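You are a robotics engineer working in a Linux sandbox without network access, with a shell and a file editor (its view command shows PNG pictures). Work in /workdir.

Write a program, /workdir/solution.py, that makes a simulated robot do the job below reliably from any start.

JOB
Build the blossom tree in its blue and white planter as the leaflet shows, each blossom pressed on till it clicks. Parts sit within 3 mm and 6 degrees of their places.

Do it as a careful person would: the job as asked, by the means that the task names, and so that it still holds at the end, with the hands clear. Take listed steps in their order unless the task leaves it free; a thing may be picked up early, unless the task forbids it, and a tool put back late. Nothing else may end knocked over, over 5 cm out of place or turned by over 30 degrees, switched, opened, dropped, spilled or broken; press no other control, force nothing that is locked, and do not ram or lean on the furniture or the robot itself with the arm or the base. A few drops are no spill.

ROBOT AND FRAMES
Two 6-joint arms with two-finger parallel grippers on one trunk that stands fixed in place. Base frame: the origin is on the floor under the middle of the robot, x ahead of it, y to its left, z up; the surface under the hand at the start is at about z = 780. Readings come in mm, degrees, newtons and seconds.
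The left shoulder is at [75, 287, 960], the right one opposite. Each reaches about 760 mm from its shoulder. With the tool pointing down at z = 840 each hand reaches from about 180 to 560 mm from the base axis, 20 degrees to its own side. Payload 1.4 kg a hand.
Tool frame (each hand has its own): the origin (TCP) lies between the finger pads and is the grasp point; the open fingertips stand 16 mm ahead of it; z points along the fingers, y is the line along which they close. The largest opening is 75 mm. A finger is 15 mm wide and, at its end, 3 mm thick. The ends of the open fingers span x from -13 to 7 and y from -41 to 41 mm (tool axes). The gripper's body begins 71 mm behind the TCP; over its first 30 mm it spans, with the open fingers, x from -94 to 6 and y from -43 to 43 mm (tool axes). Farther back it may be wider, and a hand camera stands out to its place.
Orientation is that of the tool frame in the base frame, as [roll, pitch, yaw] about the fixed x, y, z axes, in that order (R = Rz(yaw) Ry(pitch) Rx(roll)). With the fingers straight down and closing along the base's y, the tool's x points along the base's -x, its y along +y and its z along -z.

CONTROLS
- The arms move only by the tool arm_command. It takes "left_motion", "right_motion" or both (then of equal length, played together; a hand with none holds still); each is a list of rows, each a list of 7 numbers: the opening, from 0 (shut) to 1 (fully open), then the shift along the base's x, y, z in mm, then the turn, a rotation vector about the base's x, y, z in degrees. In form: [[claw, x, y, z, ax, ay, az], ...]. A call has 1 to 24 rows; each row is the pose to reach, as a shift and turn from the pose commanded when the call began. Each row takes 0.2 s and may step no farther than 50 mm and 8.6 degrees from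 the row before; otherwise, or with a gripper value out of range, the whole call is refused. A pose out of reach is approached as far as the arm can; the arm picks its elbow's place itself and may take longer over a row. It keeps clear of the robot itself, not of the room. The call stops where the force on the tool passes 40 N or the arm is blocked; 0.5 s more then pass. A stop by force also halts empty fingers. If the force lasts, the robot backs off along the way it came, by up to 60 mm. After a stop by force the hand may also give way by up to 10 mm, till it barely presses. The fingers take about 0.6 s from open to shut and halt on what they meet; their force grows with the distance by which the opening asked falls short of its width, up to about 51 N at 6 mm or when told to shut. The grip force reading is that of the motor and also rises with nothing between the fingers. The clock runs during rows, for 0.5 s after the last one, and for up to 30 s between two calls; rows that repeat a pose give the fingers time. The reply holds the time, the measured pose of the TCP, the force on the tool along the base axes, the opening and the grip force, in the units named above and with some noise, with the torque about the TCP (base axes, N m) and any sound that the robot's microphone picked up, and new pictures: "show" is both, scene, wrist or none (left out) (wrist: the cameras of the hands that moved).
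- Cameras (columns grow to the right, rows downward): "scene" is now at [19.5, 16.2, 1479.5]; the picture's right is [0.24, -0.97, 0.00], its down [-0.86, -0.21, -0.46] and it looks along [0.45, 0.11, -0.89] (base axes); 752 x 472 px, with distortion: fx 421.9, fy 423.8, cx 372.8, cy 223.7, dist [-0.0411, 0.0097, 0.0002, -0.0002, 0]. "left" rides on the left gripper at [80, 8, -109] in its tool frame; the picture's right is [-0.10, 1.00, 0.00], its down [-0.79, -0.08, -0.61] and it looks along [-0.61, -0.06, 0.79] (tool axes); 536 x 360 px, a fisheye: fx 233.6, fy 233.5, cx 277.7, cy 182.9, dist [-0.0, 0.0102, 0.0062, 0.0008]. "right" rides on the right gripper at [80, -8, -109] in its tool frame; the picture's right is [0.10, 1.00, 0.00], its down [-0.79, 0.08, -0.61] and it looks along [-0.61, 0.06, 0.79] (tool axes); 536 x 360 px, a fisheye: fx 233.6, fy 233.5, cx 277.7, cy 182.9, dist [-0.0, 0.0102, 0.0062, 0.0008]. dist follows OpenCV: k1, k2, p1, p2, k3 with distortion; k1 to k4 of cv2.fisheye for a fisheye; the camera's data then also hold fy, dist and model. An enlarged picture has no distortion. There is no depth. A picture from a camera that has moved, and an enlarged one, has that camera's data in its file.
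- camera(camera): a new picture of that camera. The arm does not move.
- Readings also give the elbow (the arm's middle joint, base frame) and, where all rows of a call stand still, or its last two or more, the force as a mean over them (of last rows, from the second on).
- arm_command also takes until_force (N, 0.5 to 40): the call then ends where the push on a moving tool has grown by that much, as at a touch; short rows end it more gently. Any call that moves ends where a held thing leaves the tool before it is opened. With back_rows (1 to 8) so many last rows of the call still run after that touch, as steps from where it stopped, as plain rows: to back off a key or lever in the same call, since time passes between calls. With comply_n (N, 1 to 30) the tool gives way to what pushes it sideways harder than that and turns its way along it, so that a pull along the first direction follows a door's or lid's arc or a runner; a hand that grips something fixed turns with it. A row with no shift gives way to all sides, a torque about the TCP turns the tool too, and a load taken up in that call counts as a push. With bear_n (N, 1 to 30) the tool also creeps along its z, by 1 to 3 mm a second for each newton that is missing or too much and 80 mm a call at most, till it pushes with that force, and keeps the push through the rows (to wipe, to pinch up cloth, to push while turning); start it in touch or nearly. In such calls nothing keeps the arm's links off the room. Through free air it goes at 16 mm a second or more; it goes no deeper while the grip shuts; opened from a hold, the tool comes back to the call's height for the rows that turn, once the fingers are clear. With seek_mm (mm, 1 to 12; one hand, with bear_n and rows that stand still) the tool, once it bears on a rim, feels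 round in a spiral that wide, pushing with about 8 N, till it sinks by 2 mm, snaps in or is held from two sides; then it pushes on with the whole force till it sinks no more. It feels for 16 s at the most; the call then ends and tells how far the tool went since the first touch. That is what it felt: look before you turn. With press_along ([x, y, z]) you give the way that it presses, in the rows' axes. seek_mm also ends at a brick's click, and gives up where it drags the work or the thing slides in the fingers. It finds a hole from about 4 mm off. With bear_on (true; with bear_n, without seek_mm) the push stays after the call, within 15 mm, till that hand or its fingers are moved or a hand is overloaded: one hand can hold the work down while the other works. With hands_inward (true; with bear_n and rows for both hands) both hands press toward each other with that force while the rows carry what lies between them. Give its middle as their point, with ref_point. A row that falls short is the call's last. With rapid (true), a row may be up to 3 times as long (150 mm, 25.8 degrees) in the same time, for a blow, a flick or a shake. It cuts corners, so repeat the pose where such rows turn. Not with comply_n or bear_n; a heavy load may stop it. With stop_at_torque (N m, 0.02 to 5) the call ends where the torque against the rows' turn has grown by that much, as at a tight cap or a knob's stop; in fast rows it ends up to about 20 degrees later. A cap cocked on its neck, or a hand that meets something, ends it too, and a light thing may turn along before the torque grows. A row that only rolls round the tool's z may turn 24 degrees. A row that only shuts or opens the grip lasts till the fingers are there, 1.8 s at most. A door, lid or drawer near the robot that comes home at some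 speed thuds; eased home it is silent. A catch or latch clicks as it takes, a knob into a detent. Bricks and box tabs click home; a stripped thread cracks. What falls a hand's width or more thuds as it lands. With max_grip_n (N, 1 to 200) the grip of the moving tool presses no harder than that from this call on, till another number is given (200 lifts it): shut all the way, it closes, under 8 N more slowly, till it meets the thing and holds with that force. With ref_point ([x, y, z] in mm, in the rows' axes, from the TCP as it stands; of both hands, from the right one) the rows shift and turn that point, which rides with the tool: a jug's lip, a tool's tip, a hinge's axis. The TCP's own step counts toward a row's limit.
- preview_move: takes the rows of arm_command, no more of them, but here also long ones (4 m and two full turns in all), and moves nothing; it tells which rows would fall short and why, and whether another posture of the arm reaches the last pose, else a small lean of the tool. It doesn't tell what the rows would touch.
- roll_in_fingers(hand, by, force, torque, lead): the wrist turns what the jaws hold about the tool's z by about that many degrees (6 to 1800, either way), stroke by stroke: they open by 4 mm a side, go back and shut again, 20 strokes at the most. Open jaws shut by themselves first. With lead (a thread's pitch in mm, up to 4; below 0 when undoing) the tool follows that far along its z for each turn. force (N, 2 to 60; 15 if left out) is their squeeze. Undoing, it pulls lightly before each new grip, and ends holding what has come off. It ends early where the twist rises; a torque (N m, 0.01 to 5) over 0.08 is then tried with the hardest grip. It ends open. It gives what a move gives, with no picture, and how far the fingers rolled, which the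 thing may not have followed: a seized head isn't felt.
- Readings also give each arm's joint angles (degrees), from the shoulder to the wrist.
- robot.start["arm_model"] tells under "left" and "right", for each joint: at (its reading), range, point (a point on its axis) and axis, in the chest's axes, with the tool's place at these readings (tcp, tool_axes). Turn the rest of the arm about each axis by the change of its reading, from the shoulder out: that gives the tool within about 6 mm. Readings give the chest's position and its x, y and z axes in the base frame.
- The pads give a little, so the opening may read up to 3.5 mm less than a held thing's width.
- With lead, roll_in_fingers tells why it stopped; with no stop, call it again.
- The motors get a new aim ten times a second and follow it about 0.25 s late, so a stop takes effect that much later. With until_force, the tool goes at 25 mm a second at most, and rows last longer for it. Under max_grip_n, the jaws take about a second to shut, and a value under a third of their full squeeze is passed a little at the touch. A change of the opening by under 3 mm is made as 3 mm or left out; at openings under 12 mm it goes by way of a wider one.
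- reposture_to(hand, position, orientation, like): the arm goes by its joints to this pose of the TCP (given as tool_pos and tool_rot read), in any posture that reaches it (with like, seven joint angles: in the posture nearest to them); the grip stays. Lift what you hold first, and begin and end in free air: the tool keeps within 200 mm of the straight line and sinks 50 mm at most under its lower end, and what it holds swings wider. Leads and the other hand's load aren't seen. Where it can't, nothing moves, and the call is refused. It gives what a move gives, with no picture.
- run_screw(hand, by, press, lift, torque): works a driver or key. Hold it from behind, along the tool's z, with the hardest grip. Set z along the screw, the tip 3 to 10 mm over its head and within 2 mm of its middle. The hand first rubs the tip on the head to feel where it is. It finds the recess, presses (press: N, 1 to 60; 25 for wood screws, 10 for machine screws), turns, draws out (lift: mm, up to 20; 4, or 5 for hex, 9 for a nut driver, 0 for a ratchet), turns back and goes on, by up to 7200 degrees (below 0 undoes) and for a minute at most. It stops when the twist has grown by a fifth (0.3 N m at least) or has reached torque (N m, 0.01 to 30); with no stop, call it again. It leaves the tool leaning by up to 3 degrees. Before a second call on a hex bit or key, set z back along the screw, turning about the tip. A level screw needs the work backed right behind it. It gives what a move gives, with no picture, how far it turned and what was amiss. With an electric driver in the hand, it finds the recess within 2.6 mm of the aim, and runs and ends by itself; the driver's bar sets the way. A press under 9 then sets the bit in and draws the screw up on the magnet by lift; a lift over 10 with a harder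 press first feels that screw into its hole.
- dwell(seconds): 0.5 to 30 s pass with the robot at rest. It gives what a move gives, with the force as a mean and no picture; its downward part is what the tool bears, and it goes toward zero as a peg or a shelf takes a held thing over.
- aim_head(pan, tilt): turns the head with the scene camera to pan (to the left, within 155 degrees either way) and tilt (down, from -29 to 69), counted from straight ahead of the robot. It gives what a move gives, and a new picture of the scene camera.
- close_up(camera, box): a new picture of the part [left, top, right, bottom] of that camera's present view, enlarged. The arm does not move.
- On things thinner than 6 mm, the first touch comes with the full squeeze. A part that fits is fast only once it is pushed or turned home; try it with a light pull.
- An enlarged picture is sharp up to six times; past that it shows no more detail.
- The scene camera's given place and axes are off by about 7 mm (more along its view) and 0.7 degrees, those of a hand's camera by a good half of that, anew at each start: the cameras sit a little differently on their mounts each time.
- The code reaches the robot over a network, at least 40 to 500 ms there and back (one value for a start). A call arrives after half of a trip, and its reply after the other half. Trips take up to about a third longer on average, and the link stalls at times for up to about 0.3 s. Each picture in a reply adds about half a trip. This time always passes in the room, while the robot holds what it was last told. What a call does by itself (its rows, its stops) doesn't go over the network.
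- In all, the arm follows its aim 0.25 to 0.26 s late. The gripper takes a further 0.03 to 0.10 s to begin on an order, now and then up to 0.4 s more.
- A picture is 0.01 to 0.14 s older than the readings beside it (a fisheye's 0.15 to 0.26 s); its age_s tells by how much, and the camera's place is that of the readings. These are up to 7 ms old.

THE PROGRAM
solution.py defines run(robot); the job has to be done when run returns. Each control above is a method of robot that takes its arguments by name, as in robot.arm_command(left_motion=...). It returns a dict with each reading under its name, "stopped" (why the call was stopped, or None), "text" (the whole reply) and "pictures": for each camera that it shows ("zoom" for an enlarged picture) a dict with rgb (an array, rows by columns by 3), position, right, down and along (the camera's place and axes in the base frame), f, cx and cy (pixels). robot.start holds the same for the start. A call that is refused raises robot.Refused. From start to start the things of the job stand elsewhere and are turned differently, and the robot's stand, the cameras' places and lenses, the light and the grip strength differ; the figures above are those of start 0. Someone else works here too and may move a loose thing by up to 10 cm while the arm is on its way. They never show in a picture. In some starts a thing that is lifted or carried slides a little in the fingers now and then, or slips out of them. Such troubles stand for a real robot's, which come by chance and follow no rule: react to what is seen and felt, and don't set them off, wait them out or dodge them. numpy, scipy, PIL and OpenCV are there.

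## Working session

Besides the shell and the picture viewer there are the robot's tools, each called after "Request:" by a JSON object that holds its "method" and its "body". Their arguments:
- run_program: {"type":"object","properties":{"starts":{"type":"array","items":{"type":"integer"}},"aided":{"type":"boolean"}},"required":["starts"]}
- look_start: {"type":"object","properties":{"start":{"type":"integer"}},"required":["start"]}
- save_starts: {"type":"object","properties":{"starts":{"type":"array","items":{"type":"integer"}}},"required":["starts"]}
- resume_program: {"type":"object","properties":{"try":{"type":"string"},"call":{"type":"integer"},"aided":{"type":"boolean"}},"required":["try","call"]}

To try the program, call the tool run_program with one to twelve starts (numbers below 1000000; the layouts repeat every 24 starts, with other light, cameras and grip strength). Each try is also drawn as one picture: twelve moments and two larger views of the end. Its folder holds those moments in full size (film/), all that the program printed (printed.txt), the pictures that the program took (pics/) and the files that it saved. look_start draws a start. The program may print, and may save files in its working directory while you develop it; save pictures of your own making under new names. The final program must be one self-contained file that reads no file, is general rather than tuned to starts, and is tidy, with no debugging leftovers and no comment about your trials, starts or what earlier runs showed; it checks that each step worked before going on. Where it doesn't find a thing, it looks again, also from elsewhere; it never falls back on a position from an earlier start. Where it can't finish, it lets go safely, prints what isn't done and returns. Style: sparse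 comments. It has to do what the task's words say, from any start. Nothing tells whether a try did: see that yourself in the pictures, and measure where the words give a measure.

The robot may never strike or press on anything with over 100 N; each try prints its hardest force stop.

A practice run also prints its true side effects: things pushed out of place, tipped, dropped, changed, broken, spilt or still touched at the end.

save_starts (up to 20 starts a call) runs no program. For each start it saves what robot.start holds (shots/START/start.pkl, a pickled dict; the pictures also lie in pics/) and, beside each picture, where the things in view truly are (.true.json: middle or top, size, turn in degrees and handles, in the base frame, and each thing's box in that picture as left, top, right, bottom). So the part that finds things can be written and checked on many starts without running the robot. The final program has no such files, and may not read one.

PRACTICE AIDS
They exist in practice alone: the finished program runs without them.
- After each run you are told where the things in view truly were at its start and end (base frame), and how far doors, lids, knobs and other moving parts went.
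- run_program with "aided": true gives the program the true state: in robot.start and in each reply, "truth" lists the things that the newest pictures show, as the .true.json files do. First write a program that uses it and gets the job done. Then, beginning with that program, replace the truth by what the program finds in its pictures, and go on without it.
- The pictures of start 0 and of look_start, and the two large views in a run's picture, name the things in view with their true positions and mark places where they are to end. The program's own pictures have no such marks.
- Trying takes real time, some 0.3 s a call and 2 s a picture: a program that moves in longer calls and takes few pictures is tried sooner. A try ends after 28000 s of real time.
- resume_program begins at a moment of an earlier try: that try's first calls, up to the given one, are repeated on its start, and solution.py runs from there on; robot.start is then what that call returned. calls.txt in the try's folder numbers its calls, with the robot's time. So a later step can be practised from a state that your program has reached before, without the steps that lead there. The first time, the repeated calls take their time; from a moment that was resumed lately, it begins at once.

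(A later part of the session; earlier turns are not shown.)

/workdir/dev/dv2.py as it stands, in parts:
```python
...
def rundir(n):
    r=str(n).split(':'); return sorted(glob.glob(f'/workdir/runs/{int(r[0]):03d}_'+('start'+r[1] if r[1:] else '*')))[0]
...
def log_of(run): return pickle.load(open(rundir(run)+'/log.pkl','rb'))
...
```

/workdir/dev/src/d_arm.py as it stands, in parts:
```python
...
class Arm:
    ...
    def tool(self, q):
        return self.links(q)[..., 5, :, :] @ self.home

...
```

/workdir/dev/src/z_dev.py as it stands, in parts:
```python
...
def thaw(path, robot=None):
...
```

```bash
cd /workdir/dev; python3 - <<'EOF'
from dv2 import *
L=log_of('41:69')
job,_=thaw(rundir('41:69')+'/C252.pk',robot=object()); h=job.rig.hands[1]; print(h.arm.low,h.arm.high,h.tool.errors)
for e in L:
    if 'move' in e and (255<=e['n']<=302 or 520<=e['n']<=535) and e['move'][0]=='right':
        s,q0,goal,q,aim,sense,learnt,held=e['move']
        print(e['n'],goal.round(0),'err',(q-goal).round(1),'lead',(aim-goal).round(1),sense.astype(int),learnt[(sense>0).astype(int),np.arange(6)].round(1))
EOF
```

```text
[-148.  -88.    2.  -88.    2. -118.] [173. 118. 175.  88. 178. 118.] [ 0.22 -0.61  0.74 -1.67 -0.15  0.74  0.16 -0.44  0.27  0.29 -0.01 -0.46]
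255 [ 63.  56.  40.  57. 102.  21.] err [ 0.   0.1 -0.9  0.4 -0.1 -0.3] lead [ 0.  -0.3 -0.2 -0.1 -0.  -0. ] [ 1  1 -1  1  1  1] [-0.  0. -0.  0.  0.  0.]
258 [ 62.  62.  35.  56. 101.  19.] err [-0.   0.5 -1.   0.5 -0.1 -0.2] lead [ 0.  -0.3 -0.2 -0.1 -0.  -0. ] [ 1  1 -1 -1  1  1] [-0.  0. -0.  0.  0.  0.]
261 [ 62.  68.  28.  57. 101.  19.] err [ 0.  -0.1 -0.  -0.3 -0.1  0. ] lead [ 0.  -0.4 -0.1 -0.1  0.   0. ] [ 1  1 -1 -1  1 -1] [ 0.  -0.2  0.3 -0.2  0.  -0. ]
262 [ 62.  68.  28.  57. 101.  19.] err [ 0.1 -0.2  0.2 -0.6 -0.1 -0.1] lead [ 0.  -0.4 -0.  -0.1  0.  -0. ] [ 1  1 -1 -1  1 -1] [ 0.  -0.1  0.3 -0.1  0.1 -0. ]
263 [ 62.  68.  28.  57. 101.  19.] err [ 0.  -0.2  0.3 -0.2 -0.2  0.3] lead [-0.  -0.4 -0.1 -0.   0.  -0. ] [ 1  1 -1 -1  1 -1] [-0.  -0.1  0.3  0.1  0.1 -0. ]
267 [ 62.  69.  23.  61. 101.  19.] err [-0.1 -0.1 -0.6 -0.2 -0.   0. ] lead [-0.  -0.4 -0.1 -0.   0.  -0. ] [ 1  1 -1  1  1 -1] [-0.  -0.   0.2  0.   0.1 -0. ]
268 [ 62.  67.  23.  62. 101.  19.] err [ 0.  -0.1 -1.6  0.7 -0.2  0. ] lead [-0.  -0.4 -0.1 -0.   0.  -0. ] [ 1  1 -1  1  1 -1] [-0.  -0.   0.2  0.   0.1 -0. ]
273 [ 31.  49.  30.  83.  86. -16.] err [ 0.2  0.4 -1.  -0.2  0.1  0.2] lead [-0.  -0.3 -0.1 -0.1  0.  -0. ] [ 1  1 -1 -1  1 -1] [-0. -0.  0.  0.  0. -0.]
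278 [ 30.  44.  42.  75.  86. -16.] err [-0.  -0.6 -0.   0.  -0.1  0. ] lead [-0.  -0.3 -0.2 -0.1  0.  -0. ] [ 1  1 -1  1  1 -1] [-0. -0.  0.  0.  0. -0.]
281 [ 30.  51.  30.  83.  86. -16.] err [-0.  -0.1 -0.   0.1  0.  -0.1] lead [-0.  -0.2 -0.2 -0.1  0.  -0. ] [ 1  1 -1  1  1 -1] [-0.   0.2  0.  -0.   0.  -0. ]
284 [ 30.  51.  30.  83.  86. -16.] err [ 0.1  0.1 -0.1  0.   0.   0.1] lead [ 0.  -0.2 -0.2 -0.1  0.  -0. ] [ 1  1 -1  1  1 -1] [ 0.   0.2  0.  -0.1  0.   0. ]
285 [ 30.  51.  30.  83.  86. -16.] err [-0.   0.2 -0.3  0.3  0.   0.1] lead [-0.  -0.2 -0.1 -0.1  0.  -0. ] [ 1  1 -1  1  1 -1] [-0.   0.2  0.  -0.1  0.  -0. ]
286 [ 30.  51.  30.  83.  86. -16.] err [-0.1 -0.1 -0.2  0.1 -0.1 -0.2] lead [-0.  -0.2 -0.1 -0.1  0.  -0. ] [ 1  1 -1  1  1 -1] [-0.   0.1  0.1 -0.1  0.  -0. ]
287 [ 30.  51.  30.  83.  86. -16.] err [-0.   0.2 -1.1  0.3  0.   0. ] lead [-0.  -0.2 -0.1 -0.1  0.  -0. ] [ 1  1 -1  1  1 -1] [-0.   0.1  0.2 -0.2  0.  -0. ]
288 [ 30.  51.  30.  83.  86. -16.] err [ 0.1 -0.2  0.8 -0.3 -0.   0.1] lead [-0.  -0.2  0.  -0.2  0.  -0. ] [ 1  1 -1  1  1 -1] [-0.   0.1  0.4 -0.2  0.  -0. ]
291 [ 31.  51.  30.  83.  86. -16.] err [-0.1  0.1 -0.3  0.2 -0.1  0. ] lead [-0.  -0.2 -0.1 -0.1  0.  -0. ] [ 1  1 -1  1  1 -1] [-0.   0.1  0.2 -0.1  0.  -0. ]
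292 [ 31.  51.  30.  83.  86. -16.] err [ 0.   0.5 -0.9  0.4 -0.1  0. ] lead [-0.  -0.2 -0.  -0.2  0.  -0. ] [ 1  1 -1  1  1 -1] [-0.   0.1  0.3 -0.2  0.  -0. ]
293 [ 31.  51.  30.  83.  86. -16.] err [-0.1  1.1 -2.5  1.2 -0.1  0. ] lead [-0.  -0.3  0.1 -0.2  0.  -0. ] [ 1  1 -1  1  1 -1] [-0.   0.   0.5 -0.3  0.1 -0. ]
294 [ 31.  51.  30.  83.  86. -16.] err [ 0.1 -0.4  0.2 -0.2  0.2 -0.1] lead [-0.  -0.4  0.2 -0.3  0.  -0. ] [ 1  1 -1  1  1 -1] [-0.  -0.2  0.6 -0.5  0.1 -0. ]
295 [ 31.  51.  30.  83.  86. -16.] err [ 0.  -0.5  1.3 -0.6  0.1  0.1] lead [-0.  -0.3  0.1 -0.3  0.  -0. ] [ 1  1 -1  1  1 -1] [-0.  -0.1  0.6 -0.4  0.  -0. ]
298 [ 30.  51.  30.  83.  87. -16.] err [-0.1  0.   0.1 -0.1  0.1  0.2] lead [-0.  -0.3 -0.  -0.2  0.  -0. ] [ 1  1 -1  1  1 -1] [-0.  -0.   0.3 -0.3  0.  -0. ]
299 [ 30.  42.  48.  70.  87. -16.] err [ 0.1 -0.2  0.   0.1 -0.   0.2] lead [-0.  -0.3 -0.1 -0.1 -0.  -0. ] [ 1  1 -1  1  1 -1] [-0.  -0.   0.1 -0.1 -0.  -0. ]
300 [ 30.  42.  47.  71.  87. -16.] err [-0.  -0.2  0.4  0.1  0.1 -0. ] lead [-0.  -0.2 -0.1 -0.1  0.  -0.1] [ 1  1 -1  1  1 -1] [-0.1  0.   0.1 -0.1  0.  -0.1]
301 [ 30.  42.  47.  71.  87. -16.] err [-0.1 -0.6  0.5 -0.1 -0.2 -0.1] lead [-0.  -0.2 -0.2 -0.1 -0.  -0.1] [ 1  1 -1  1  1 -1] [-0.1  0.1  0.  -0.1 -0.  -0.1]
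302 [ 30.  42.  47.  71.  87. -16.] err [ 0.1  0.   0.2 -0.3  0.2  0. ] lead [-0.  -0.2 -0.2 -0.1  0.  -0.1] [ 1  1 -1  1  1 -1] [-0.   0.2 -0.1 -0.1  0.  -0.1]
523 [ 30.  44.  39.  78.  86. -18.] err [ 0.1  0.6 -1.7  1.  -0.  -0. ] lead [-0.  -0.2 -0.2 -0.1 -0.  -0. ] [-1 -1  1 -1 -1 -1] [ 0.  0.  0.  0. -0. -0.]
527 [-20. -20. 100.  50.  90.   0.] err [-0.1  0.4 -0.4 -0.2  0.1 -0.3] lead [-0.  -0.  -0.3 -0.1 -0.  -0. ] [-1 -1  1 -1  1  1] [ 0.  0.  0.  0. -0.  0.]
```

```bash
cd /workdir/dev; wc -l src/*; cat mk2.sh; ls runs | tail -3; ls /workdir
```

```text
   188 src/a_geom.py
    95 src/b_parts.py
   245 src/c_vision.py
    73 src/d_arm.py
   157 src/e_belief.py
   265 src/f_rig.py
   449 src/g_plan.py
   257 src/h_find.py
   767 src/i_job.py
   108 src/z_dev.py
  2604 total
#!/bin/bash
# mk2.sh [experiment.py] : dev build ; mk2.sh final : clean build
cd /workdir/dev
if [ "$1" = final ]; then cat src/[a-y]_*.py > ../solution.py; else cat src/[a-z]_*.py $1 > ../solution.py; fi
python3 -m py_compile ../solution.py
__pycache__
dev
pics
runs
shots
solution.py
start0
summ.py
summ2.py
summ3.pyls: cannot access 'runs': No such file or directory
```

```bash
cd /workdir/dev; cat src/f_rig.py
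```

```text
# ---------------------------------------------------------------- hands, cameras and plain moves

OPEN = 75.0
POOR = 0.4
LEADS = np.array([[-0.5, 0.26, -0.43, -0.72, -0.74, -0.67], [0.5, 0.23, 0.75, 0.57, 0.74, 0.62]])
LEADS_BY_LEVER = np.array([[0, -4.4, -2.5, -4.2, 0, 0], [0, 2.2, 0, 4.7, 0, 0]])
RUN_UP = vec(0.7, 1.4, 1.5, 1.8, 1.8, 1.5)
STIFFNESS = vec(80, 80, 80, 10, 10, 10)
SHOULDER, PITCH = np.eye(6)[[1, 3]]
PARK = vec(-20, -20, 100, 50, 90, 0)


class Trouble(Exception):
    """A step did not work."""


def paced(start, end, rows):
    """Evenly eased steps from start (left out) to end."""
    part = (1 - np.cos(np.pi * np.arange(1, rows + 1) / rows)) / 2
    return start + part[:, None] * (end - start)


class Camera(Body):
    """A camera on its mount; lens is its whole picture, for aiming enlargements."""

    def __init__(self, name, picture, parent, mount_as_read):
        super().__init__(inv(mount_as_read) @ camera_pose(picture), parent, name=name)
        self.nominal, self.mount_as_read = self.local, mount_as_read
        self.lens = self.view(picture)

    def view(self, picture):
        return View(picture, self, self.mount_as_read @ self.nominal)


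class Hand:
    def __init__(self, start, side, belief):
        self.side, self.belief, self.arm = side, belief, Arm(start, side)
        self.tool = belief.add(Tool(self.arm), [1.5] * 6 + [Tool.SLACK] * 6)
        self.fingers = [Body(parent=self.tool, shape=shape, name='finger') for shape in FINGERS]
        self.palm = Body(parent=self.tool, shape=PALM)
        self.limbs = [Body(shape=Shape(30.0, plain=limb((*a, 48), (*b, 48))))
                      for a, b in zip(self.arm.points[1:4], self.arm.points[2:5])]
        self.held = self.camera = None
        self.read(start)
        self.camera = Camera(side, start['pictures'][side], self.tool, self.arm.tool(self.q))
        belief.add(self.camera, [3, 3, 5, 0.3, 0.3, 0.3])
        self.aim, self.opening, self.gape = self.q, min(self.width, OPEN), 0.0
        self.sense, self.learnt, self.trust = np.zeros(6), np.zeros((2, 6)), np.zeros((2, 6))

    def read(self, reply):
        """Takes in the readings; the finer tool position sharpens the rounded joint angles."""
        q = np.array(reply[self.side + '_joint angles'])[JOINTS]
        place = self.arm.tool(q)[:3, 3]
        rows = self.arm.twists(q, place)[:3]
        self.q = q + rows.T @ np.linalg.solve(rows @ rows.T + 1.5 * np.eye(3), reply[self.side + '_tool_pos'] - place)
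        self.width = reply[self.side + '_gripper_width']
        self.force = np.array(reply[self.side + '_wrist_force'])
        self.belief.drive(self.tool, self.q)
        for finger, sign in zip(self.fingers, (1, -1)):
            finger.local = shift(0, sign * self.width / 2, 0)
        for body, link in zip(self.limbs, self.arm.links(self.q)[1:]):
            body.local = link
        if self.camera:
            self.camera.mount_as_read = self.arm.tool(self.q)

    @property
    def pose(self):
        return self.tool.pose

    @property
    def bodies(self):
        return self.fingers + [self.palm] + self.limbs

    def exact_posture(self, pose):
        """The readings at which the tool truly has this pose."""
        return self.arm.solve(pose) - self.tool.offset

    def overbent(self, q):
        return np.nan_to_num(q[..., 3] - np.clip(q[..., 3], self.arm.low[3] + 3, self.arm.high[3] - 3))

    def posture(self, pose):
        """The exact posture or, where the wrist cannot bend or the arm stretch so far, one that leans about the same point."""
        for _ in range(5):
            q = self.exact_posture(pose)
            lean = 0.6 * self.overbent(q) + np.where(q[..., 2] > 20, 0, 1.5)
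            if not lean.any():
                break
            axis = unit(np.cross(self.arm.wrist_at(pose) - self.arm.points[0], UP))
            pose = frame(about(axis, lean) @ pose[..., :3, :3], pose[..., :3, 3])
        return q

    def reached(self, q):
        return self.arm.tool(q + self.tool.offset)

    def levers(self, q, point):
        """Torque (N m) on each joint for a newton along each base axis at the point."""
        return np.degrees(self.arm.twists(q, point)[:3].T) / 1000

    def lead(self, q, sense):
        """How far the aim must lie ahead of each joint, for friction and weight, as it runs in the sense or rests."""
        lever = np.abs(self.levers(q, apply(self.arm.tool(q), (-30, 0, -100)))[:, 2])
        back, forth = LEADS + LEADS_BY_LEVER * lever + self.learnt
        return (back + forth) / 2 + sense * (forth - back) / 2

    def learn(self, goal):
        """Corrects the leads by how far the joints ended from the goal of a steady run."""
        used = (self.sense > 0).astype(int), np.arange(6)
        self.learnt[used] -= 0.45 * np.clip(self.q - goal, -1.2, 1.2) / (1 + self.trust[used])
        self.trust[used] = np.minimum(self.trust[used] + 0.5, 1)

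    def burden(self, goal, point):
        """The weight at the point that would keep the joints as far from the goal as they are."""
        give = np.degrees(self.levers(self.q, point)[:, 2] / STIFFNESS)
        return (goal - self.q) @ give / (give @ give)


class Rig:
    """The robot, the belief and the known things around."""

    def __init__(self, robot):
        self.robot, self.belief, self.things = robot, Belief(), []
        self.snapped, self.gaze = False, None
        start = robot.start
        self.hands = [Hand(start, side, self.belief) for side in ('left', 'right')]
        neck = camera_pose(start['pictures']['scene'])
        self.head = Camera('scene', start['pictures']['scene'], Body(neck), neck)
        self.belief.add(self.head, [6, 6, 8, 0.6, 0.6, 0.6])

    @property
    def scene(self):
        return self.things + [body for hand in self.hands for body in hand.bodies]

    def other(self, hand):
        return self.hands[hand is self.hands[0]]

    def call(self, name, **arguments):
        try:
            reply = getattr(self.robot, name)(**arguments)
        except self.robot.Refused as refusal:
            raise Trouble(f'{name} was refused: {refusal}') from None
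        self.snapped |= 'snap' in str(reply.get('heard'))
        if 'left_tool_pos' in reply:
            for hand in self.hands:
                hand.read(reply)
        return reply

    def aim_head(self, pan, tilt):
        picture = self.call('aim_head', pan=pan, tilt=tilt)['pictures']['scene']
        self.head.parent.local = self.head.mount_as_read = camera_pose(picture)
        self.belief.loosen(self.head, [0.5, 0.5, 0.5, 0.1, 0.1, 0.1])
        self.head.lens, self.gaze = self.head.view(picture), (pan, tilt)
        return self.head.lens

    def glance(self, camera):
        return camera.view(self.call('camera', camera=camera.name)['pictures'][camera.name])

    def zoom(self, camera, point, radius):
        """An enlarged picture of a ball around the point, or None where that is out of view."""
        lens = camera.lens
        uv = lens.project(point)
        if not lens.inside(uv, 5):
            return None
        half = np.clip(lens.f[1] * np.arctan(radius / norm(point - lens.pose[:3, 3])), lens.size[1] / 12, 165)
        half = half * (np.ones(2) if lens.fisheye else lens.size / lens.size[1])
        uv = np.clip(uv, half, lens.size - half)
        reply = self.call('close_up', camera=camera.name, box=np.r_[uv - half, uv + half].round(1).tolist())
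        return camera.view(reply['pictures']['zoom'])

    def look(self, cameras, point, radius, things):
        views = [view for view in (self.zoom(camera, point, radius) for camera in cameras) if view]
        return self.belief.fit(views, things, self.scene)

    def calibrate(self, hand):
        """Finds where the hand's camera sits on its mount, from how it sees the fingers."""
        view, saved, trials = self.zoom(hand.camera, hand.pose[:3, 3], 65), self.belief.save(), []
        for offset in itertools.product((-2, 2), (-3, 3), (-7, 0, 7)):
            hand.camera.local = hand.camera.nominal @ shift(*offset)
            support = self.belief.refine([(view, finger) for finger in hand.fingers], self.scene)
            trials.append((sum(support.values()), self.belief.save()))
            self.belief.restore(saved)
        support, state = max(trials, key=lambda trial: trial[0])
        self.belief.restore(state if support > 2.5 * POOR else saved)
        say('CAMERA', round(support, 2), (inv(hand.camera.nominal) @ hand.camera.local)[:3, 3])

    def play(self, hand, aims, **options):
        """Sends the arm's aim through these postures, in steps that a row allows."""
        path = [hand.aim]
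        for aim in np.clip(aims, hand.arm.low + 0.5, hand.arm.high - 0.5):
            probes = hand.arm.tool(np.linspace(path[-1], aim, 9))
            steps = 8 * gap(probes[1:], probes[:-1])
            count = int(max(norm(steps[:, :3]).max() / 44, norm(steps[:, 3:]).max() / 7.5)) + 1
            path.extend(np.linspace(path[-1], aim, count + 1)[1:])
        for first in range(1, len(path), 24):
            part = np.array(path[first:first + 24])
            rows = np.c_[np.full(len(part), hand.opening / OPEN), gap(hand.arm.tool(part), hand.arm.tool(hand.aim))]
            reply = self.call('arm_command', **{hand.side + '_motion': rows.round(4).tolist()}, **options)
            hand.aim = part[-1]
            if reply['stopped'] or 'out of reach' in reply['text']:
                hand.aim, hand.sense = hand.q, np.zeros(6)
                raise Trouble(f'the {hand.side} arm stopped: {reply["stopped"] or "out of reach"}')

    def anchor(self, hand):
        """Sets the arm's aim anew, in free air; an arm that has turned over is parked."""
        q = hand.q if np.abs(hand.arm.solve(hand.arm.tool(hand.q)) - hand.q).max() < 5 else PARK
        pose = hand.arm.tool(q)
        self.call('reposture_to', hand=hand.side, position=pose[:3, 3].tolist(), like=np.insert(q, 2, 0).tolist(),
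                  orientation=Rotation.from_matrix(pose[:3, :3]).as_euler('xyz', degrees=True).tolist())
        hand.aim, hand.sense = hand.arm.solve(pose), np.zeros(6)

    def follow(self, hand, path):
        """Moves through postures, each joint's aim leading it."""
        if not np.isfinite(path).all():
            raise Trouble(f'the {hand.side} arm cannot reach that far')
        kept = np.exp(-np.abs(path[-1] - hand.q).max() / 15)
        hand.learnt, hand.trust = hand.learnt * (0.25 + 0.75 * kept), hand.trust * kept
        senses, moving = [], np.abs(path - hand.q).max(0) > 0.05
        for step in np.diff(np.vstack([hand.q, path]), axis=0):
            hand.sense = np.where(np.abs(step) > 0.01, np.sign(step), hand.sense)
            senses.append(hand.sense * moving)
        aims = path + hand.lead(path[-1], np.array(senses))
        self.play(hand, [*aims, aims[-1], aims[-1], path[-1] + hand.lead(path[-1], 0)])

    def swing(self, hand, *postures, pace=35):
        """Moves by the joints through the postures, at about pace mm a row."""
        path = [hand.q]
        for q in postures:
            step = gap(hand.arm.tool(q), hand.arm.tool(path[-1]))
            length = max(norm(step[:3]), 6 * norm(step[3:]), 5 * np.abs(q - path[-1]).max())
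            path.extend(paced(path[-1], q, int(1.3 * length / pace) + 3))
        self.follow(hand, np.array(path[1:]))

    def slide(self, hand, pose, pace=12):
        """Moves the tool along a straight line."""
        start, step = hand.pose, gap(pose, hand.pose)
        steps = paced(0, step, int(1.3 * max(norm(step[:3]), 6 * norm(step[3:])) / pace) + 3)
        self.follow(hand, hand.posture(frame(turn(steps[:, 3:]) @ start[:3, :3], start[:3, 3] + steps[:, :3])))

    def approach(self, hand, pose, point, away):
        """Comes to the pose from about the point's shift away, so that every joint ends a steady run, as it can be repeated."""
        goal = hand.posture(pose)
        if not np.isfinite(goal).all():
            raise Trouble(f'the {hand.side} arm cannot reach that far')
        runs = np.stack(np.meshgrid(*[[-1.7, -1, 1, 1.7]] * 6), -1).reshape(-1, 6) * RUN_UP
        shifts = runs @ hand.arm.twists(goal, point)[:3].T
        along = shifts @ unit(away)
        cost = 3 * norm(shifts - along[:, None] * unit(away)) + np.abs(along - norm(away)) + norm(runs)
        run = runs[np.argmin(cost + 30 * (runs[:, 1] > 0) + 30 * (hand.arm.room(goal + runs) < 1.5) + 2 * (runs * hand.sense > 0).sum(1))]
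        back = paced(hand.q, goal + run, int(np.abs((goal + run - hand.q) / RUN_UP).max() / 1.5) + 3)
        self.follow(hand, np.vstack([back, back[-1:], np.linspace(goal + run, goal, 8)[1:]]))
        hand.learn(goal)

    def push(self, hand, point, force):
        """Pushes with the force at the point, from where the arm stands."""
        strained = np.degrees(hand.levers(hand.q, point) @ force / STIFFNESS)
        hand.sense, share = np.sign(strained), vec(0.4, 0.7, 1, 1, 1)[:, None]
        self.play(hand, hand.q + share * strained + hand.lead(hand.q, 0.7 * share * np.clip(strained, -1, 1)))

    def relax(self, hand):
        self.play(hand, [hand.q + hand.lead(hand.q, 0)] * 2)

    def jaws(self, hand, opening, **options):
        hand.opening = float(np.clip(opening, 0, OPEN))
        self.play(hand, [hand.aim] * 3, **options)
```

```bash
cd /workdir/dev; cat src/i_job.py | sed -n 1,400p
```

```text
# ---------------------------------------------------------------- handling parts

SQUEEZE = 30


def centred(part):
    """The part's pose if it stood straight in its seat, in the middle of its play."""
    if part.parent is None or leans(part):
        return part.pose
    pivot = (part.shape.low[2] + DEPTH[part.shape] / 2) * UP
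    return part.parent.pose @ frame(about(UP, yaw_of(part.local)), apply(part.local, pivot) - pivot)


def flat_in_jaws(local):
    """The nearest pose in the tool's frame at which two faces of a block lie flat on the pads."""
    normal = local[:3, np.abs(local[1, :3]).argmax()]
    return frame(turn(np.degrees(np.cross(normal, Y)) * np.sign(normal[1])) @ local[:3, :3], local[:3, 3])


class Worker:
    """Takes parts and puts them into seats, checking each move in the pictures."""

    def __init__(self, robot):
        self.rig = Rig(robot)
        self.belief, self.planner, self.finder = self.rig.belief, Planner(self.rig), Finder(self.rig)
        self.lost, self.fast, self.clearings = [], [], []
        self.spotter = self.aimed = None

    def miss(self, *things):
        self.lost += [thing for thing in things if thing not in self.lost + self.fast]

    def note_click(self, part):
        """Puts a click that was heard down to this part."""
        if self.rig.snapped and part.shape is BLOSSOM and part.parent:
            self.fast.append(part)
            self.lost = [thing for thing in self.lost if thing is not part]
        self.rig.snapped = False

    def travel(self, hand, q):
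        self.rig.swing(hand, *self.planner.route(hand, q))

    def park(self, hand):
        if hand is self.spotter:
            self.spotter = None
        if np.abs(hand.q - PARK).max() > 5:
            self.travel(hand, PARK)

    def jolt(self, thing, spread):
        """Allows for the thing having been moved by about the spread, as far as its seat lets it."""
        swing = min(2.0, 70 / thing.shape.radius)
        if thing.parent is None:
            lean = 0.2 if tilt_of(thing.pose) < 3 else 1
            self.belief.loosen(thing, spread * vec(1, 1, 0.2, lean, lean, swing))
        elif isinstance(thing.parent, Tool):
            self.belief.loosen(thing, spread * vec(0.7, 0.7, 0.7, 2, 2, 2))
            if thing.shape is ENVELOPE:
                self.belief.assume(thing, thing.parent, flat_in_jaws(thing.local), [99, 99, 99, 0.4, 99, 0.4])
        else:
            self.belief.loosen(thing, min(spread, 2) * vec(0.3, 0.3, 0.5, 1.3 * swing, 1.3 * swing, swing))
            if thing.root.shape is RACK or spread > 2:
                self.jolt(thing.parent, spread)

    def watch(self, hand, point, radius, *needed, guesses=()):
        """Looks at what lies around the point. The guesses are other poses that the first needed thing may have."""
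        rig = self.rig
        things = [t for t in rig.things if t.slot and norm(t.middle - point) < 1.5 * radius + t.shape.radius]
        spots = np.vstack([apply(t.pose, t.shape.skin[::8]) for t in needed])
        cameras = [hand.camera] + [self.spotter.camera] if self.spotter else [hand.camera]
        if share_seen(rig.head.pose[:3, 3], spots[norm(spots - point) < 45], hand.bodies) > (0.7 if self.spotter else 0.4):
            cameras.append(rig.head)
        views = [view for view in (rig.zoom(camera, point, radius) for camera in cameras) if view]
        for thing in things:
            self.belief.loosen(thing, [0.1] * 6 if thing.parent else [0.1, 0.1, 0.02, 0.02, 0.02, 0.1])
        first = needed[0]
        if first is hand.held:
            guesses = [frame(about(Y, angle), (0, 0, 6)) @ shift(0, 0, -6) @ first.local for angle in (-12, 12, -25, 25, -40, 40)]
            guesses += [inv(hand.pose) @ moved(first.pose, -fall * UP) for fall in (12, 20, 28)]
        elif first.shape is BLOSSOM and first.parent:
            guesses = [*guesses, *cocked(first.local)]
        elif first.shape is ENVELOPE and first.parent:
            guesses = [tipped(guess, lean) for guess in guesses for lean in (0, -9, 9)]
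        saved, best = self.belief.save(), (-9, None, None)
        for spread, penalty, local in [(0, 0, first.local), (1.5, 0.05, first.local), (4, 0.1, first.local)] + [(2, 0.15, g) for g in guesses]:
            if best[1] and (min(best[1]) > (0.85 if spread < 2 else 0.75) or (spread == 2 and best[1][0] > 0.75)):
                break
            self.belief.restore(saved)
            first.local = local
            for thing in needed:
                self.jolt(thing, spread)
            support = self.belief.fit(views, things + ([] if hand.held else hand.fingers), rig.scene)
            support = [max((value for other, value in support.items() if other is thing
                            or (thing.shape is PLANTER and other.rides_on(thing))), default=0) for thing in needed]
            if views and (nearest := Edges(views[0], first, rig.scene, 1.5)).count > 30 and nearest.support() < 0.2:
                support[0] = 0
            if sum(support) - penalty > best[0]:
                best = sum(support) - penalty, support, self.belief.save()
        self.belief.restore(best[2])
        missing = [thing for thing, support in zip(needed, best[1]) if support < GOOD]
        if missing:
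            self.miss(*missing)
            raise Trouble(f'the {missing[0].name} is not where it was expected')

    def reach(self, plan, base, *needed):
        """Brings the open jaws to the plan's grip on the base, looking twice on the way."""
        rig, hand, part = self.rig, plan.hand, needed[0]

        def grasp(distance=0):
            return backed((centred(base) if base is part else base.pose) @ plan.grip.pose, distance)

        def come(distance):
            rig.approach(hand, grasp(distance), grasp()[:3, 3], -15 * grasp()[:3, 2])
            return apply(inv(grasp(distance)), hand.pose[:3, 3])

        self.park(rig.other(hand))
        self.aimed, hand.opening = (hand, grasp()), min(plan.grip.opening, OPEN)
        q = hand.posture(grasp(HOVER))
        self.travel(hand, q if hand.arm.room(q) > 2 and self.planner.room_around(hand, q) > 8 else hand.posture(grasp(RETREAT)))
        self.watch(hand, part.middle, part.shape.radius + 50, *needed)
        come(24)
        self.watch(hand, part.middle, part.shape.radius + 30, *needed)
        for attempt in range(8):
            miss = come(0)
            say('grasp err', miss)
            if norm(miss * (1, 1, 0.6)) < 1.3 + 0.2 * attempt:
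                return
            if attempt and norm(miss) > 8:
                break
        raise Trouble(f'the {hand.side} hand does not get to the {part.name}')

    def grip(self, part, plan, force=SQUEEZE):
        rig, hand = self.rig, plan.hand
        self.reach(plan, part, part)
        rig.jaws(hand, 0, max_grip_n=force)
        say('width', hand.width, plan.grip.width)
        if not np.clip(plan.grip.width - 5.5, 1, 10) < hand.width < plan.grip.width + 4.5:
            self.jolt(part, 3)
            self.miss(part)
            raise Trouble(f'the {hand.side} hand missed the {part.name}')
        self.belief.attach(part, hand.tool)
        hand.held, hand.gape = part, plan.grip.opening - hand.width
        self.jolt(part, 1.5)

    def take(self, part, plan):
        """Grips and lifts the part, lightly till its peg is out. Where that binds and the base comes along, it is put back."""
        rig, hand, source = self.rig, plan.hand, Seat(part.parent, part.local)
        self.grip(part, plan, 10 if source.parent else SQUEEZE)
        self.watch(hand, part.middle, part.shape.radius + 25, part)
        if source.parent is None and part.shape in (PLATE, BLOSSOM) and part.pose[2, 3] < TABLE + 4:
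            self.clearings += [apply(part.pose, (x, 0, 0))[:2] for x in ((0, -50, 50) if part.shape is PLATE else (0,))]
        low, clear = hand.pose, DEPTH[part.shape] + LIFT
        for rise, limit in ((11, 1.15), (clear, 2.3)) if source.parent else ((clear, np.inf),):
            high = moved(low, rise * UP)
            rig.slide(hand, high, pace=5)
            say('lifted', rise, round(high[2, 3] - hand.pose[2, 3], 1), hand.width, 'burden %.1f' % hand.burden(hand.posture(high), part.pose[:3, 3]))
            if hand.burden(hand.posture(high), part.pose[:3, 3]) > limit:
                rig.slide(hand, low, pace=4)
                if hand.pose[2, 3] < low[2, 3] + 6:
                    self.jolt(source.parent, 4)
                    self.release(hand, source)
                    raise Trouble(f'the {part.name} binds')
                rig.slide(hand, high, pace=5)
        if source.parent:
            rig.jaws(hand, 0, max_grip_n=SQUEEZE)
        self.jolt(part, 1)
        self.watch(hand, part.middle, part.shape.radius + 25, part)
        risen = (part.pose - source.pose)[2, 3]
        say('risen', round(risen, 1), clear)
        if source.parent and risen < DEPTH[part.shape] - 2:
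            rig.slide(hand, moved(hand.pose, -max(risen, 0) * UP), pace=4)
            self.release(hand, source)
            raise Trouble(f'the {part.name} slides in the fingers')
        if source.parent and risen < clear - LIFT / 2:
            rig.slide(hand, moved(hand.pose, (clear - risen) * UP), pace=5)

    def release(self, hand, seat):
        """Leaves the held part in the seat; the envelope, which tips easily, is let go of gently."""
        rig, part = self.rig, hand.held
        self.belief.attach(part, seat.parent)
        hand.held = None
        self.note_click(part)
        if part.shape is ENVELOPE:
            rig.jaws(hand, 0, max_grip_n=2)
        rig.jaws(hand, hand.width + min(hand.gape, GAPE - 2))
        rig.slide(hand, backed(hand.pose, RETREAT))
        for thing in filter(None, (part, seat.parent)):
            self.jolt(thing, 1.5)
        self.watch(hand, part.middle, part.shape.radius + 50, part, guesses=[seat.local])
        say('left', gap(part.local, seat.local))

    def lay(self, hand, seat):
        """Puts what the hand holds on the table."""
        part = hand.held
        self.aimed = hand, seat.pose @ inv(part.local)
        self.travel(hand, hand.posture(moved(self.aimed[1], LIFT * UP)))
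        self.jolt(part, 0.5)
        self.watch(hand, part.middle, part.shape.radius + 25, part)
        self.rig.slide(hand, seat.pose @ inv(part.local), pace=3)
        self.release(hand, seat)

    def post_spotter(self, hand, seat):
        """Has the other hand look on where the head sees too little."""
        other = self.rig.other(hand)
        insight = self.planner.insight(self.rig.head.pose[:3, 3], hand, seat)
        say('head insight', round(insight, 2))
        if insight < 0.5:
            for q in itertools.islice(self.planner.viewpoints(hand, seat), 3):
                with contextlib.suppress(Trouble):
                    self.travel(other, q)
                    self.spotter = other
                    say('spotter', q, round(self.planner.insight(other.camera.pose[:3, 3], hand, seat), 2))
                    return

    def insert(self, hand, seat):
        """Lines the held part up over its seat, dips it in with the shoulder alone and slides it home.

        Where it meets the rim, it is tried all around, first along the camera's sight, which is judged worst.
        """
        rig, part, base = self.rig, hand.held, seat.parent
        depth, end = DEPTH[part.shape], part.shape.low * UP
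        play, aside = 1.0 if part.shape is BLOSSOM else 0.5, np.zeros(3)

        def above(height):
            return moved(seat.pose, aside + height * seat.pose[:3, 2]) @ inv(part.local)

        def tip():
            return apply(part.pose, end)

        def miss():
            """The tip's place from the middle of the seat's mouth."""
            return apply(inv(seat.pose), tip() - aside) - end - depth * UP

        def arc():
            """The tip's way for a degree of the shoulder."""
            return hand.arm.twists(hand.q, tip())[:3, 1]

        def landing():
            way = seat.pose[:3, :3].T @ arc()
            return (miss() - way * miss()[2] / way[2])[:2]

        def look(spread=0.0):
            self.jolt(part, spread)
            self.jolt(base, spread)
            self.watch(hand, (part.middle + seat.pose[:3, 3]) / 2, max(part.shape.radius + 25, 60), part, base)

        def hover(height):
            rig.approach(hand, moved(above(depth), arc() * height / arc()[2]), tip(), 15 * UP)

        def dip(by):
            goal = hand.q + SHOULDER * by / -arc()[2]
            rig.follow(hand, np.linspace(hand.q, goal, 6)[1:])

        def line_up():
            for attempt in range(16):
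                hover(4.5)
                limit = play + 0.03 * attempt
                a = landing()
                if attempt % 5 == 0 or (norm(landing()) < limit and 1.5 < miss()[2] < 8):
                    look()
                say('hover', a, landing(), miss()[2].round(1))
                if norm(landing()) < 1.25 * limit and 1.5 < miss()[2] < 8:
                    return

        def sink():
            for side in (0, 1, 2, 3):
                if side:
                    rig.push(hand, tip(), about(UP, 120 * side) @ unit(seat.pose[:3, 3] - tip()) * (2, 2, 0) - 2 * UP)
                rig.slide(hand, above(-1), pace=3)
                rig.relax(hand)
                look(0.5)
                say('sunk', gap(part.pose, seat.pose), hand.force)
                if miss()[2] > -3 or norm(miss()[:2]) > 4.5:
                    break
                if miss()[2] < min(depth / 2, 4.7) - depth:
                    self.belief.assume(part, base, seat.local, [0.8, 0.8, 1, 4, 4, 4])
                    return True
            rig.slide(hand, moved(hand.pose, (8 - miss()[2]) * UP), pace=4)
            return False

        self.aimed = hand, above(0)
        self.travel(hand, hand.posture(above(depth + LIFT)))
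        look(0.4)
        self.post_spotter(hand, seat)
        hover(12)
        look()
        for distance, angle in ((0, 0), (0, 0), (1.7, 0), (1.7, 180), (1.7, 90), (1.7, 270), (3.3, 0), (3.3, 180)):
            aside = distance * about(UP, angle) @ unit((tip() - hand.camera.pose[:3, 3]) * (1, 1, 0))
            line_up()
            dip(miss()[2] + 6)
            say('PECK', miss(), hand.force)
            if rig.snapped and part.shape is BLOSSOM:
                return
            look(0.5)
            say('seen', miss(), gap(part.pose, seat.pose)[3:])
            if miss()[2] > -2.5:
                dip(-10)
            elif part.shape is BLOSSOM or sink():
                return
            look(0.5)
        raise Trouble(f'the {part.name} does not go into its place')

    def press(self, hand, forces, slant=np.zeros(3)):
        """Pushes the held blossom down, harder each time, till it clicks; a push from the side keeps it over its place."""
        rig, start, counter = self.rig, hand.pose, np.zeros(3)
        for force in forces:
            drift = (hand.pose - start)[:3, 3] * (1, 1, 0)
            if not rig.snapped and norm(drift) < 9:
                counter = counter - 1.4 * norm(slant) * drift
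                rig.push(hand, hand.held.pose[:3, 3], force * (slant - UP) + counter)
                say('press', force, hand.force, (hand.pose - start)[:3, 3], slant)
        if norm((hand.pose - start)[:3, 3]) > 8:
            rig.slide(hand, moved(start, -3 * UP), pace=3)
        rig.relax(hand)

    def pinch(self, blossom, plan):
        """Squeezes the blossom and its twig together, so that the loose branch bears no load."""
        rig, hand, branch = self.rig, plan.hand, blossom.parent
        say('PINCH', hand.side, round(plan.cost, 1), plan.grip.width, plan.grip.pose[:3, 2], plan.grip.pose[:3, 0])
        self.reach(plan, branch, blossom, branch)
        for force in (12, 20, 32):
            if not rig.snapped:
                rig.jaws(hand, 0, max_grip_n=force)
                say('squeezed', force, hand.width, hand.force)
        self.note_click(blossom)
        rig.jaws(hand, plan.grip.opening)
        rig.slide(hand, backed(hand.pose, RETREAT))
        self.jolt(blossom, 1)
        self.jolt(branch, 1)
        self.watch(hand, blossom.middle, 70, blossom, branch)
        say('left', blossom.local[:3, 3], tilt_of(blossom.local))

    def straighten(self, envelope, plan):
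        """Brings the jaws nearly together over the slot, so that the envelope falls back upright."""
        rig, hand = self.rig, plan.hand
        say('STRAIGHTEN', hand.side, round(plan.cost, 1), plan.grip.width, (plan.seat.pose @ plan.grip.pose)[:3, 2])
        self.reach(plan, plan.seat, envelope, envelope.parent)
        say('before', gap(envelope.local, plan.seat.local))
        for opening in (*np.arange(plan.grip.opening, 15, -4), plan.grip.width, plan.grip.opening):
            rig.jaws(hand, opening)
        rig.slide(hand, backed(hand.pose, RETREAT))
        self.finder.seat(envelope, plan.seat)

    def let_go(self, hand):
        """Opens the hand; its part is taken to be lost somewhere below."""
        part, hand.held = hand.held, None
        self.belief.attach(part, None)
        part.local = moved(part.local, (TABLE - part.middle[2]) * UP)
        self.miss(*(thing for thing in self.rig.things if thing.rides_on(part)))
        self.rig.jaws(hand, hand.width + GAPE)

    def withdraw(self, hand):
        """Gets the hand clear after a trouble, and notes if it has lost what it held."""
        rig, part = self.rig, hand.held
        if np.abs(hand.q - PARK).max() < 5 and not part:
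            return
        rig.relax(hand)
        if part:
            rig.jaws(hand, 0)
        if part and hand.width < 1:
            self.let_go(hand)
        elif not part and hand.opening == 0:
            rig.jaws(hand, hand.width + GAPE)
        if self.aimed and self.aimed[0] is hand:
            off = (hand.pose - self.aimed[1])[:3, 3]
            way, length = (UP, DEPTH[part.shape] + LIFT + 30 * (part in self.lost)) if hand.held else (-hand.pose[:3, 2], RETREAT)
            if norm(np.cross(off, way)) < 25 and off @ way < length - 5:
                rig.slide(hand, moved(hand.pose, way * (length - max(off @ way, 0))), pace=5)
        rig.anchor(hand)


# ---------------------------------------------------------------- the job

class Step:
    """One part to be fitted: the parts that would do, their right seats, and seats that allow a new grip."""

    def __init__(self, name, parts, base, at, yaws=(0,), spare=()):
        self.name, self.parts, self.base = name, parts, base
        self.goals = [Seat(base, frame(about(UP, yaw), at)) for yaw in yaws]
        self.stops = [Seat(base, frame(about(UP, yaw), place), STOP_COST) for place in spare for yaw in (0, 90, 180, 270)]
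        self.tries, self.part = 0, None

    def holds(self, part, slack=1.0):
        """Whether the part sits in one of the right seats."""
        if part.parent is not self.base:
            return False
        off = np.array([gap(part.local, goal.local) for goal in self.goals])
        turned = tilt_of(part.local) if part.shape is BLOSSOM else norm(off[:, 3:]).min()
        return norm(off[0, :3] * (1, 1, 0.8)) < 2.8 * slack and turned < 7 * slack

    def is_met_by(self, part, slack=1.0):
        return self.holds(part, slack) and not leans(part)

    def nearest(self, part):
        return min(self.goals, key=lambda goal: norm(gap(part.local, goal.local)))

    def close(self, part):
        """Notes that the part now rests in the nearest of the right seats."""
        goal = self.nearest(part)
        self.part, part.rest = part, goal.local
```

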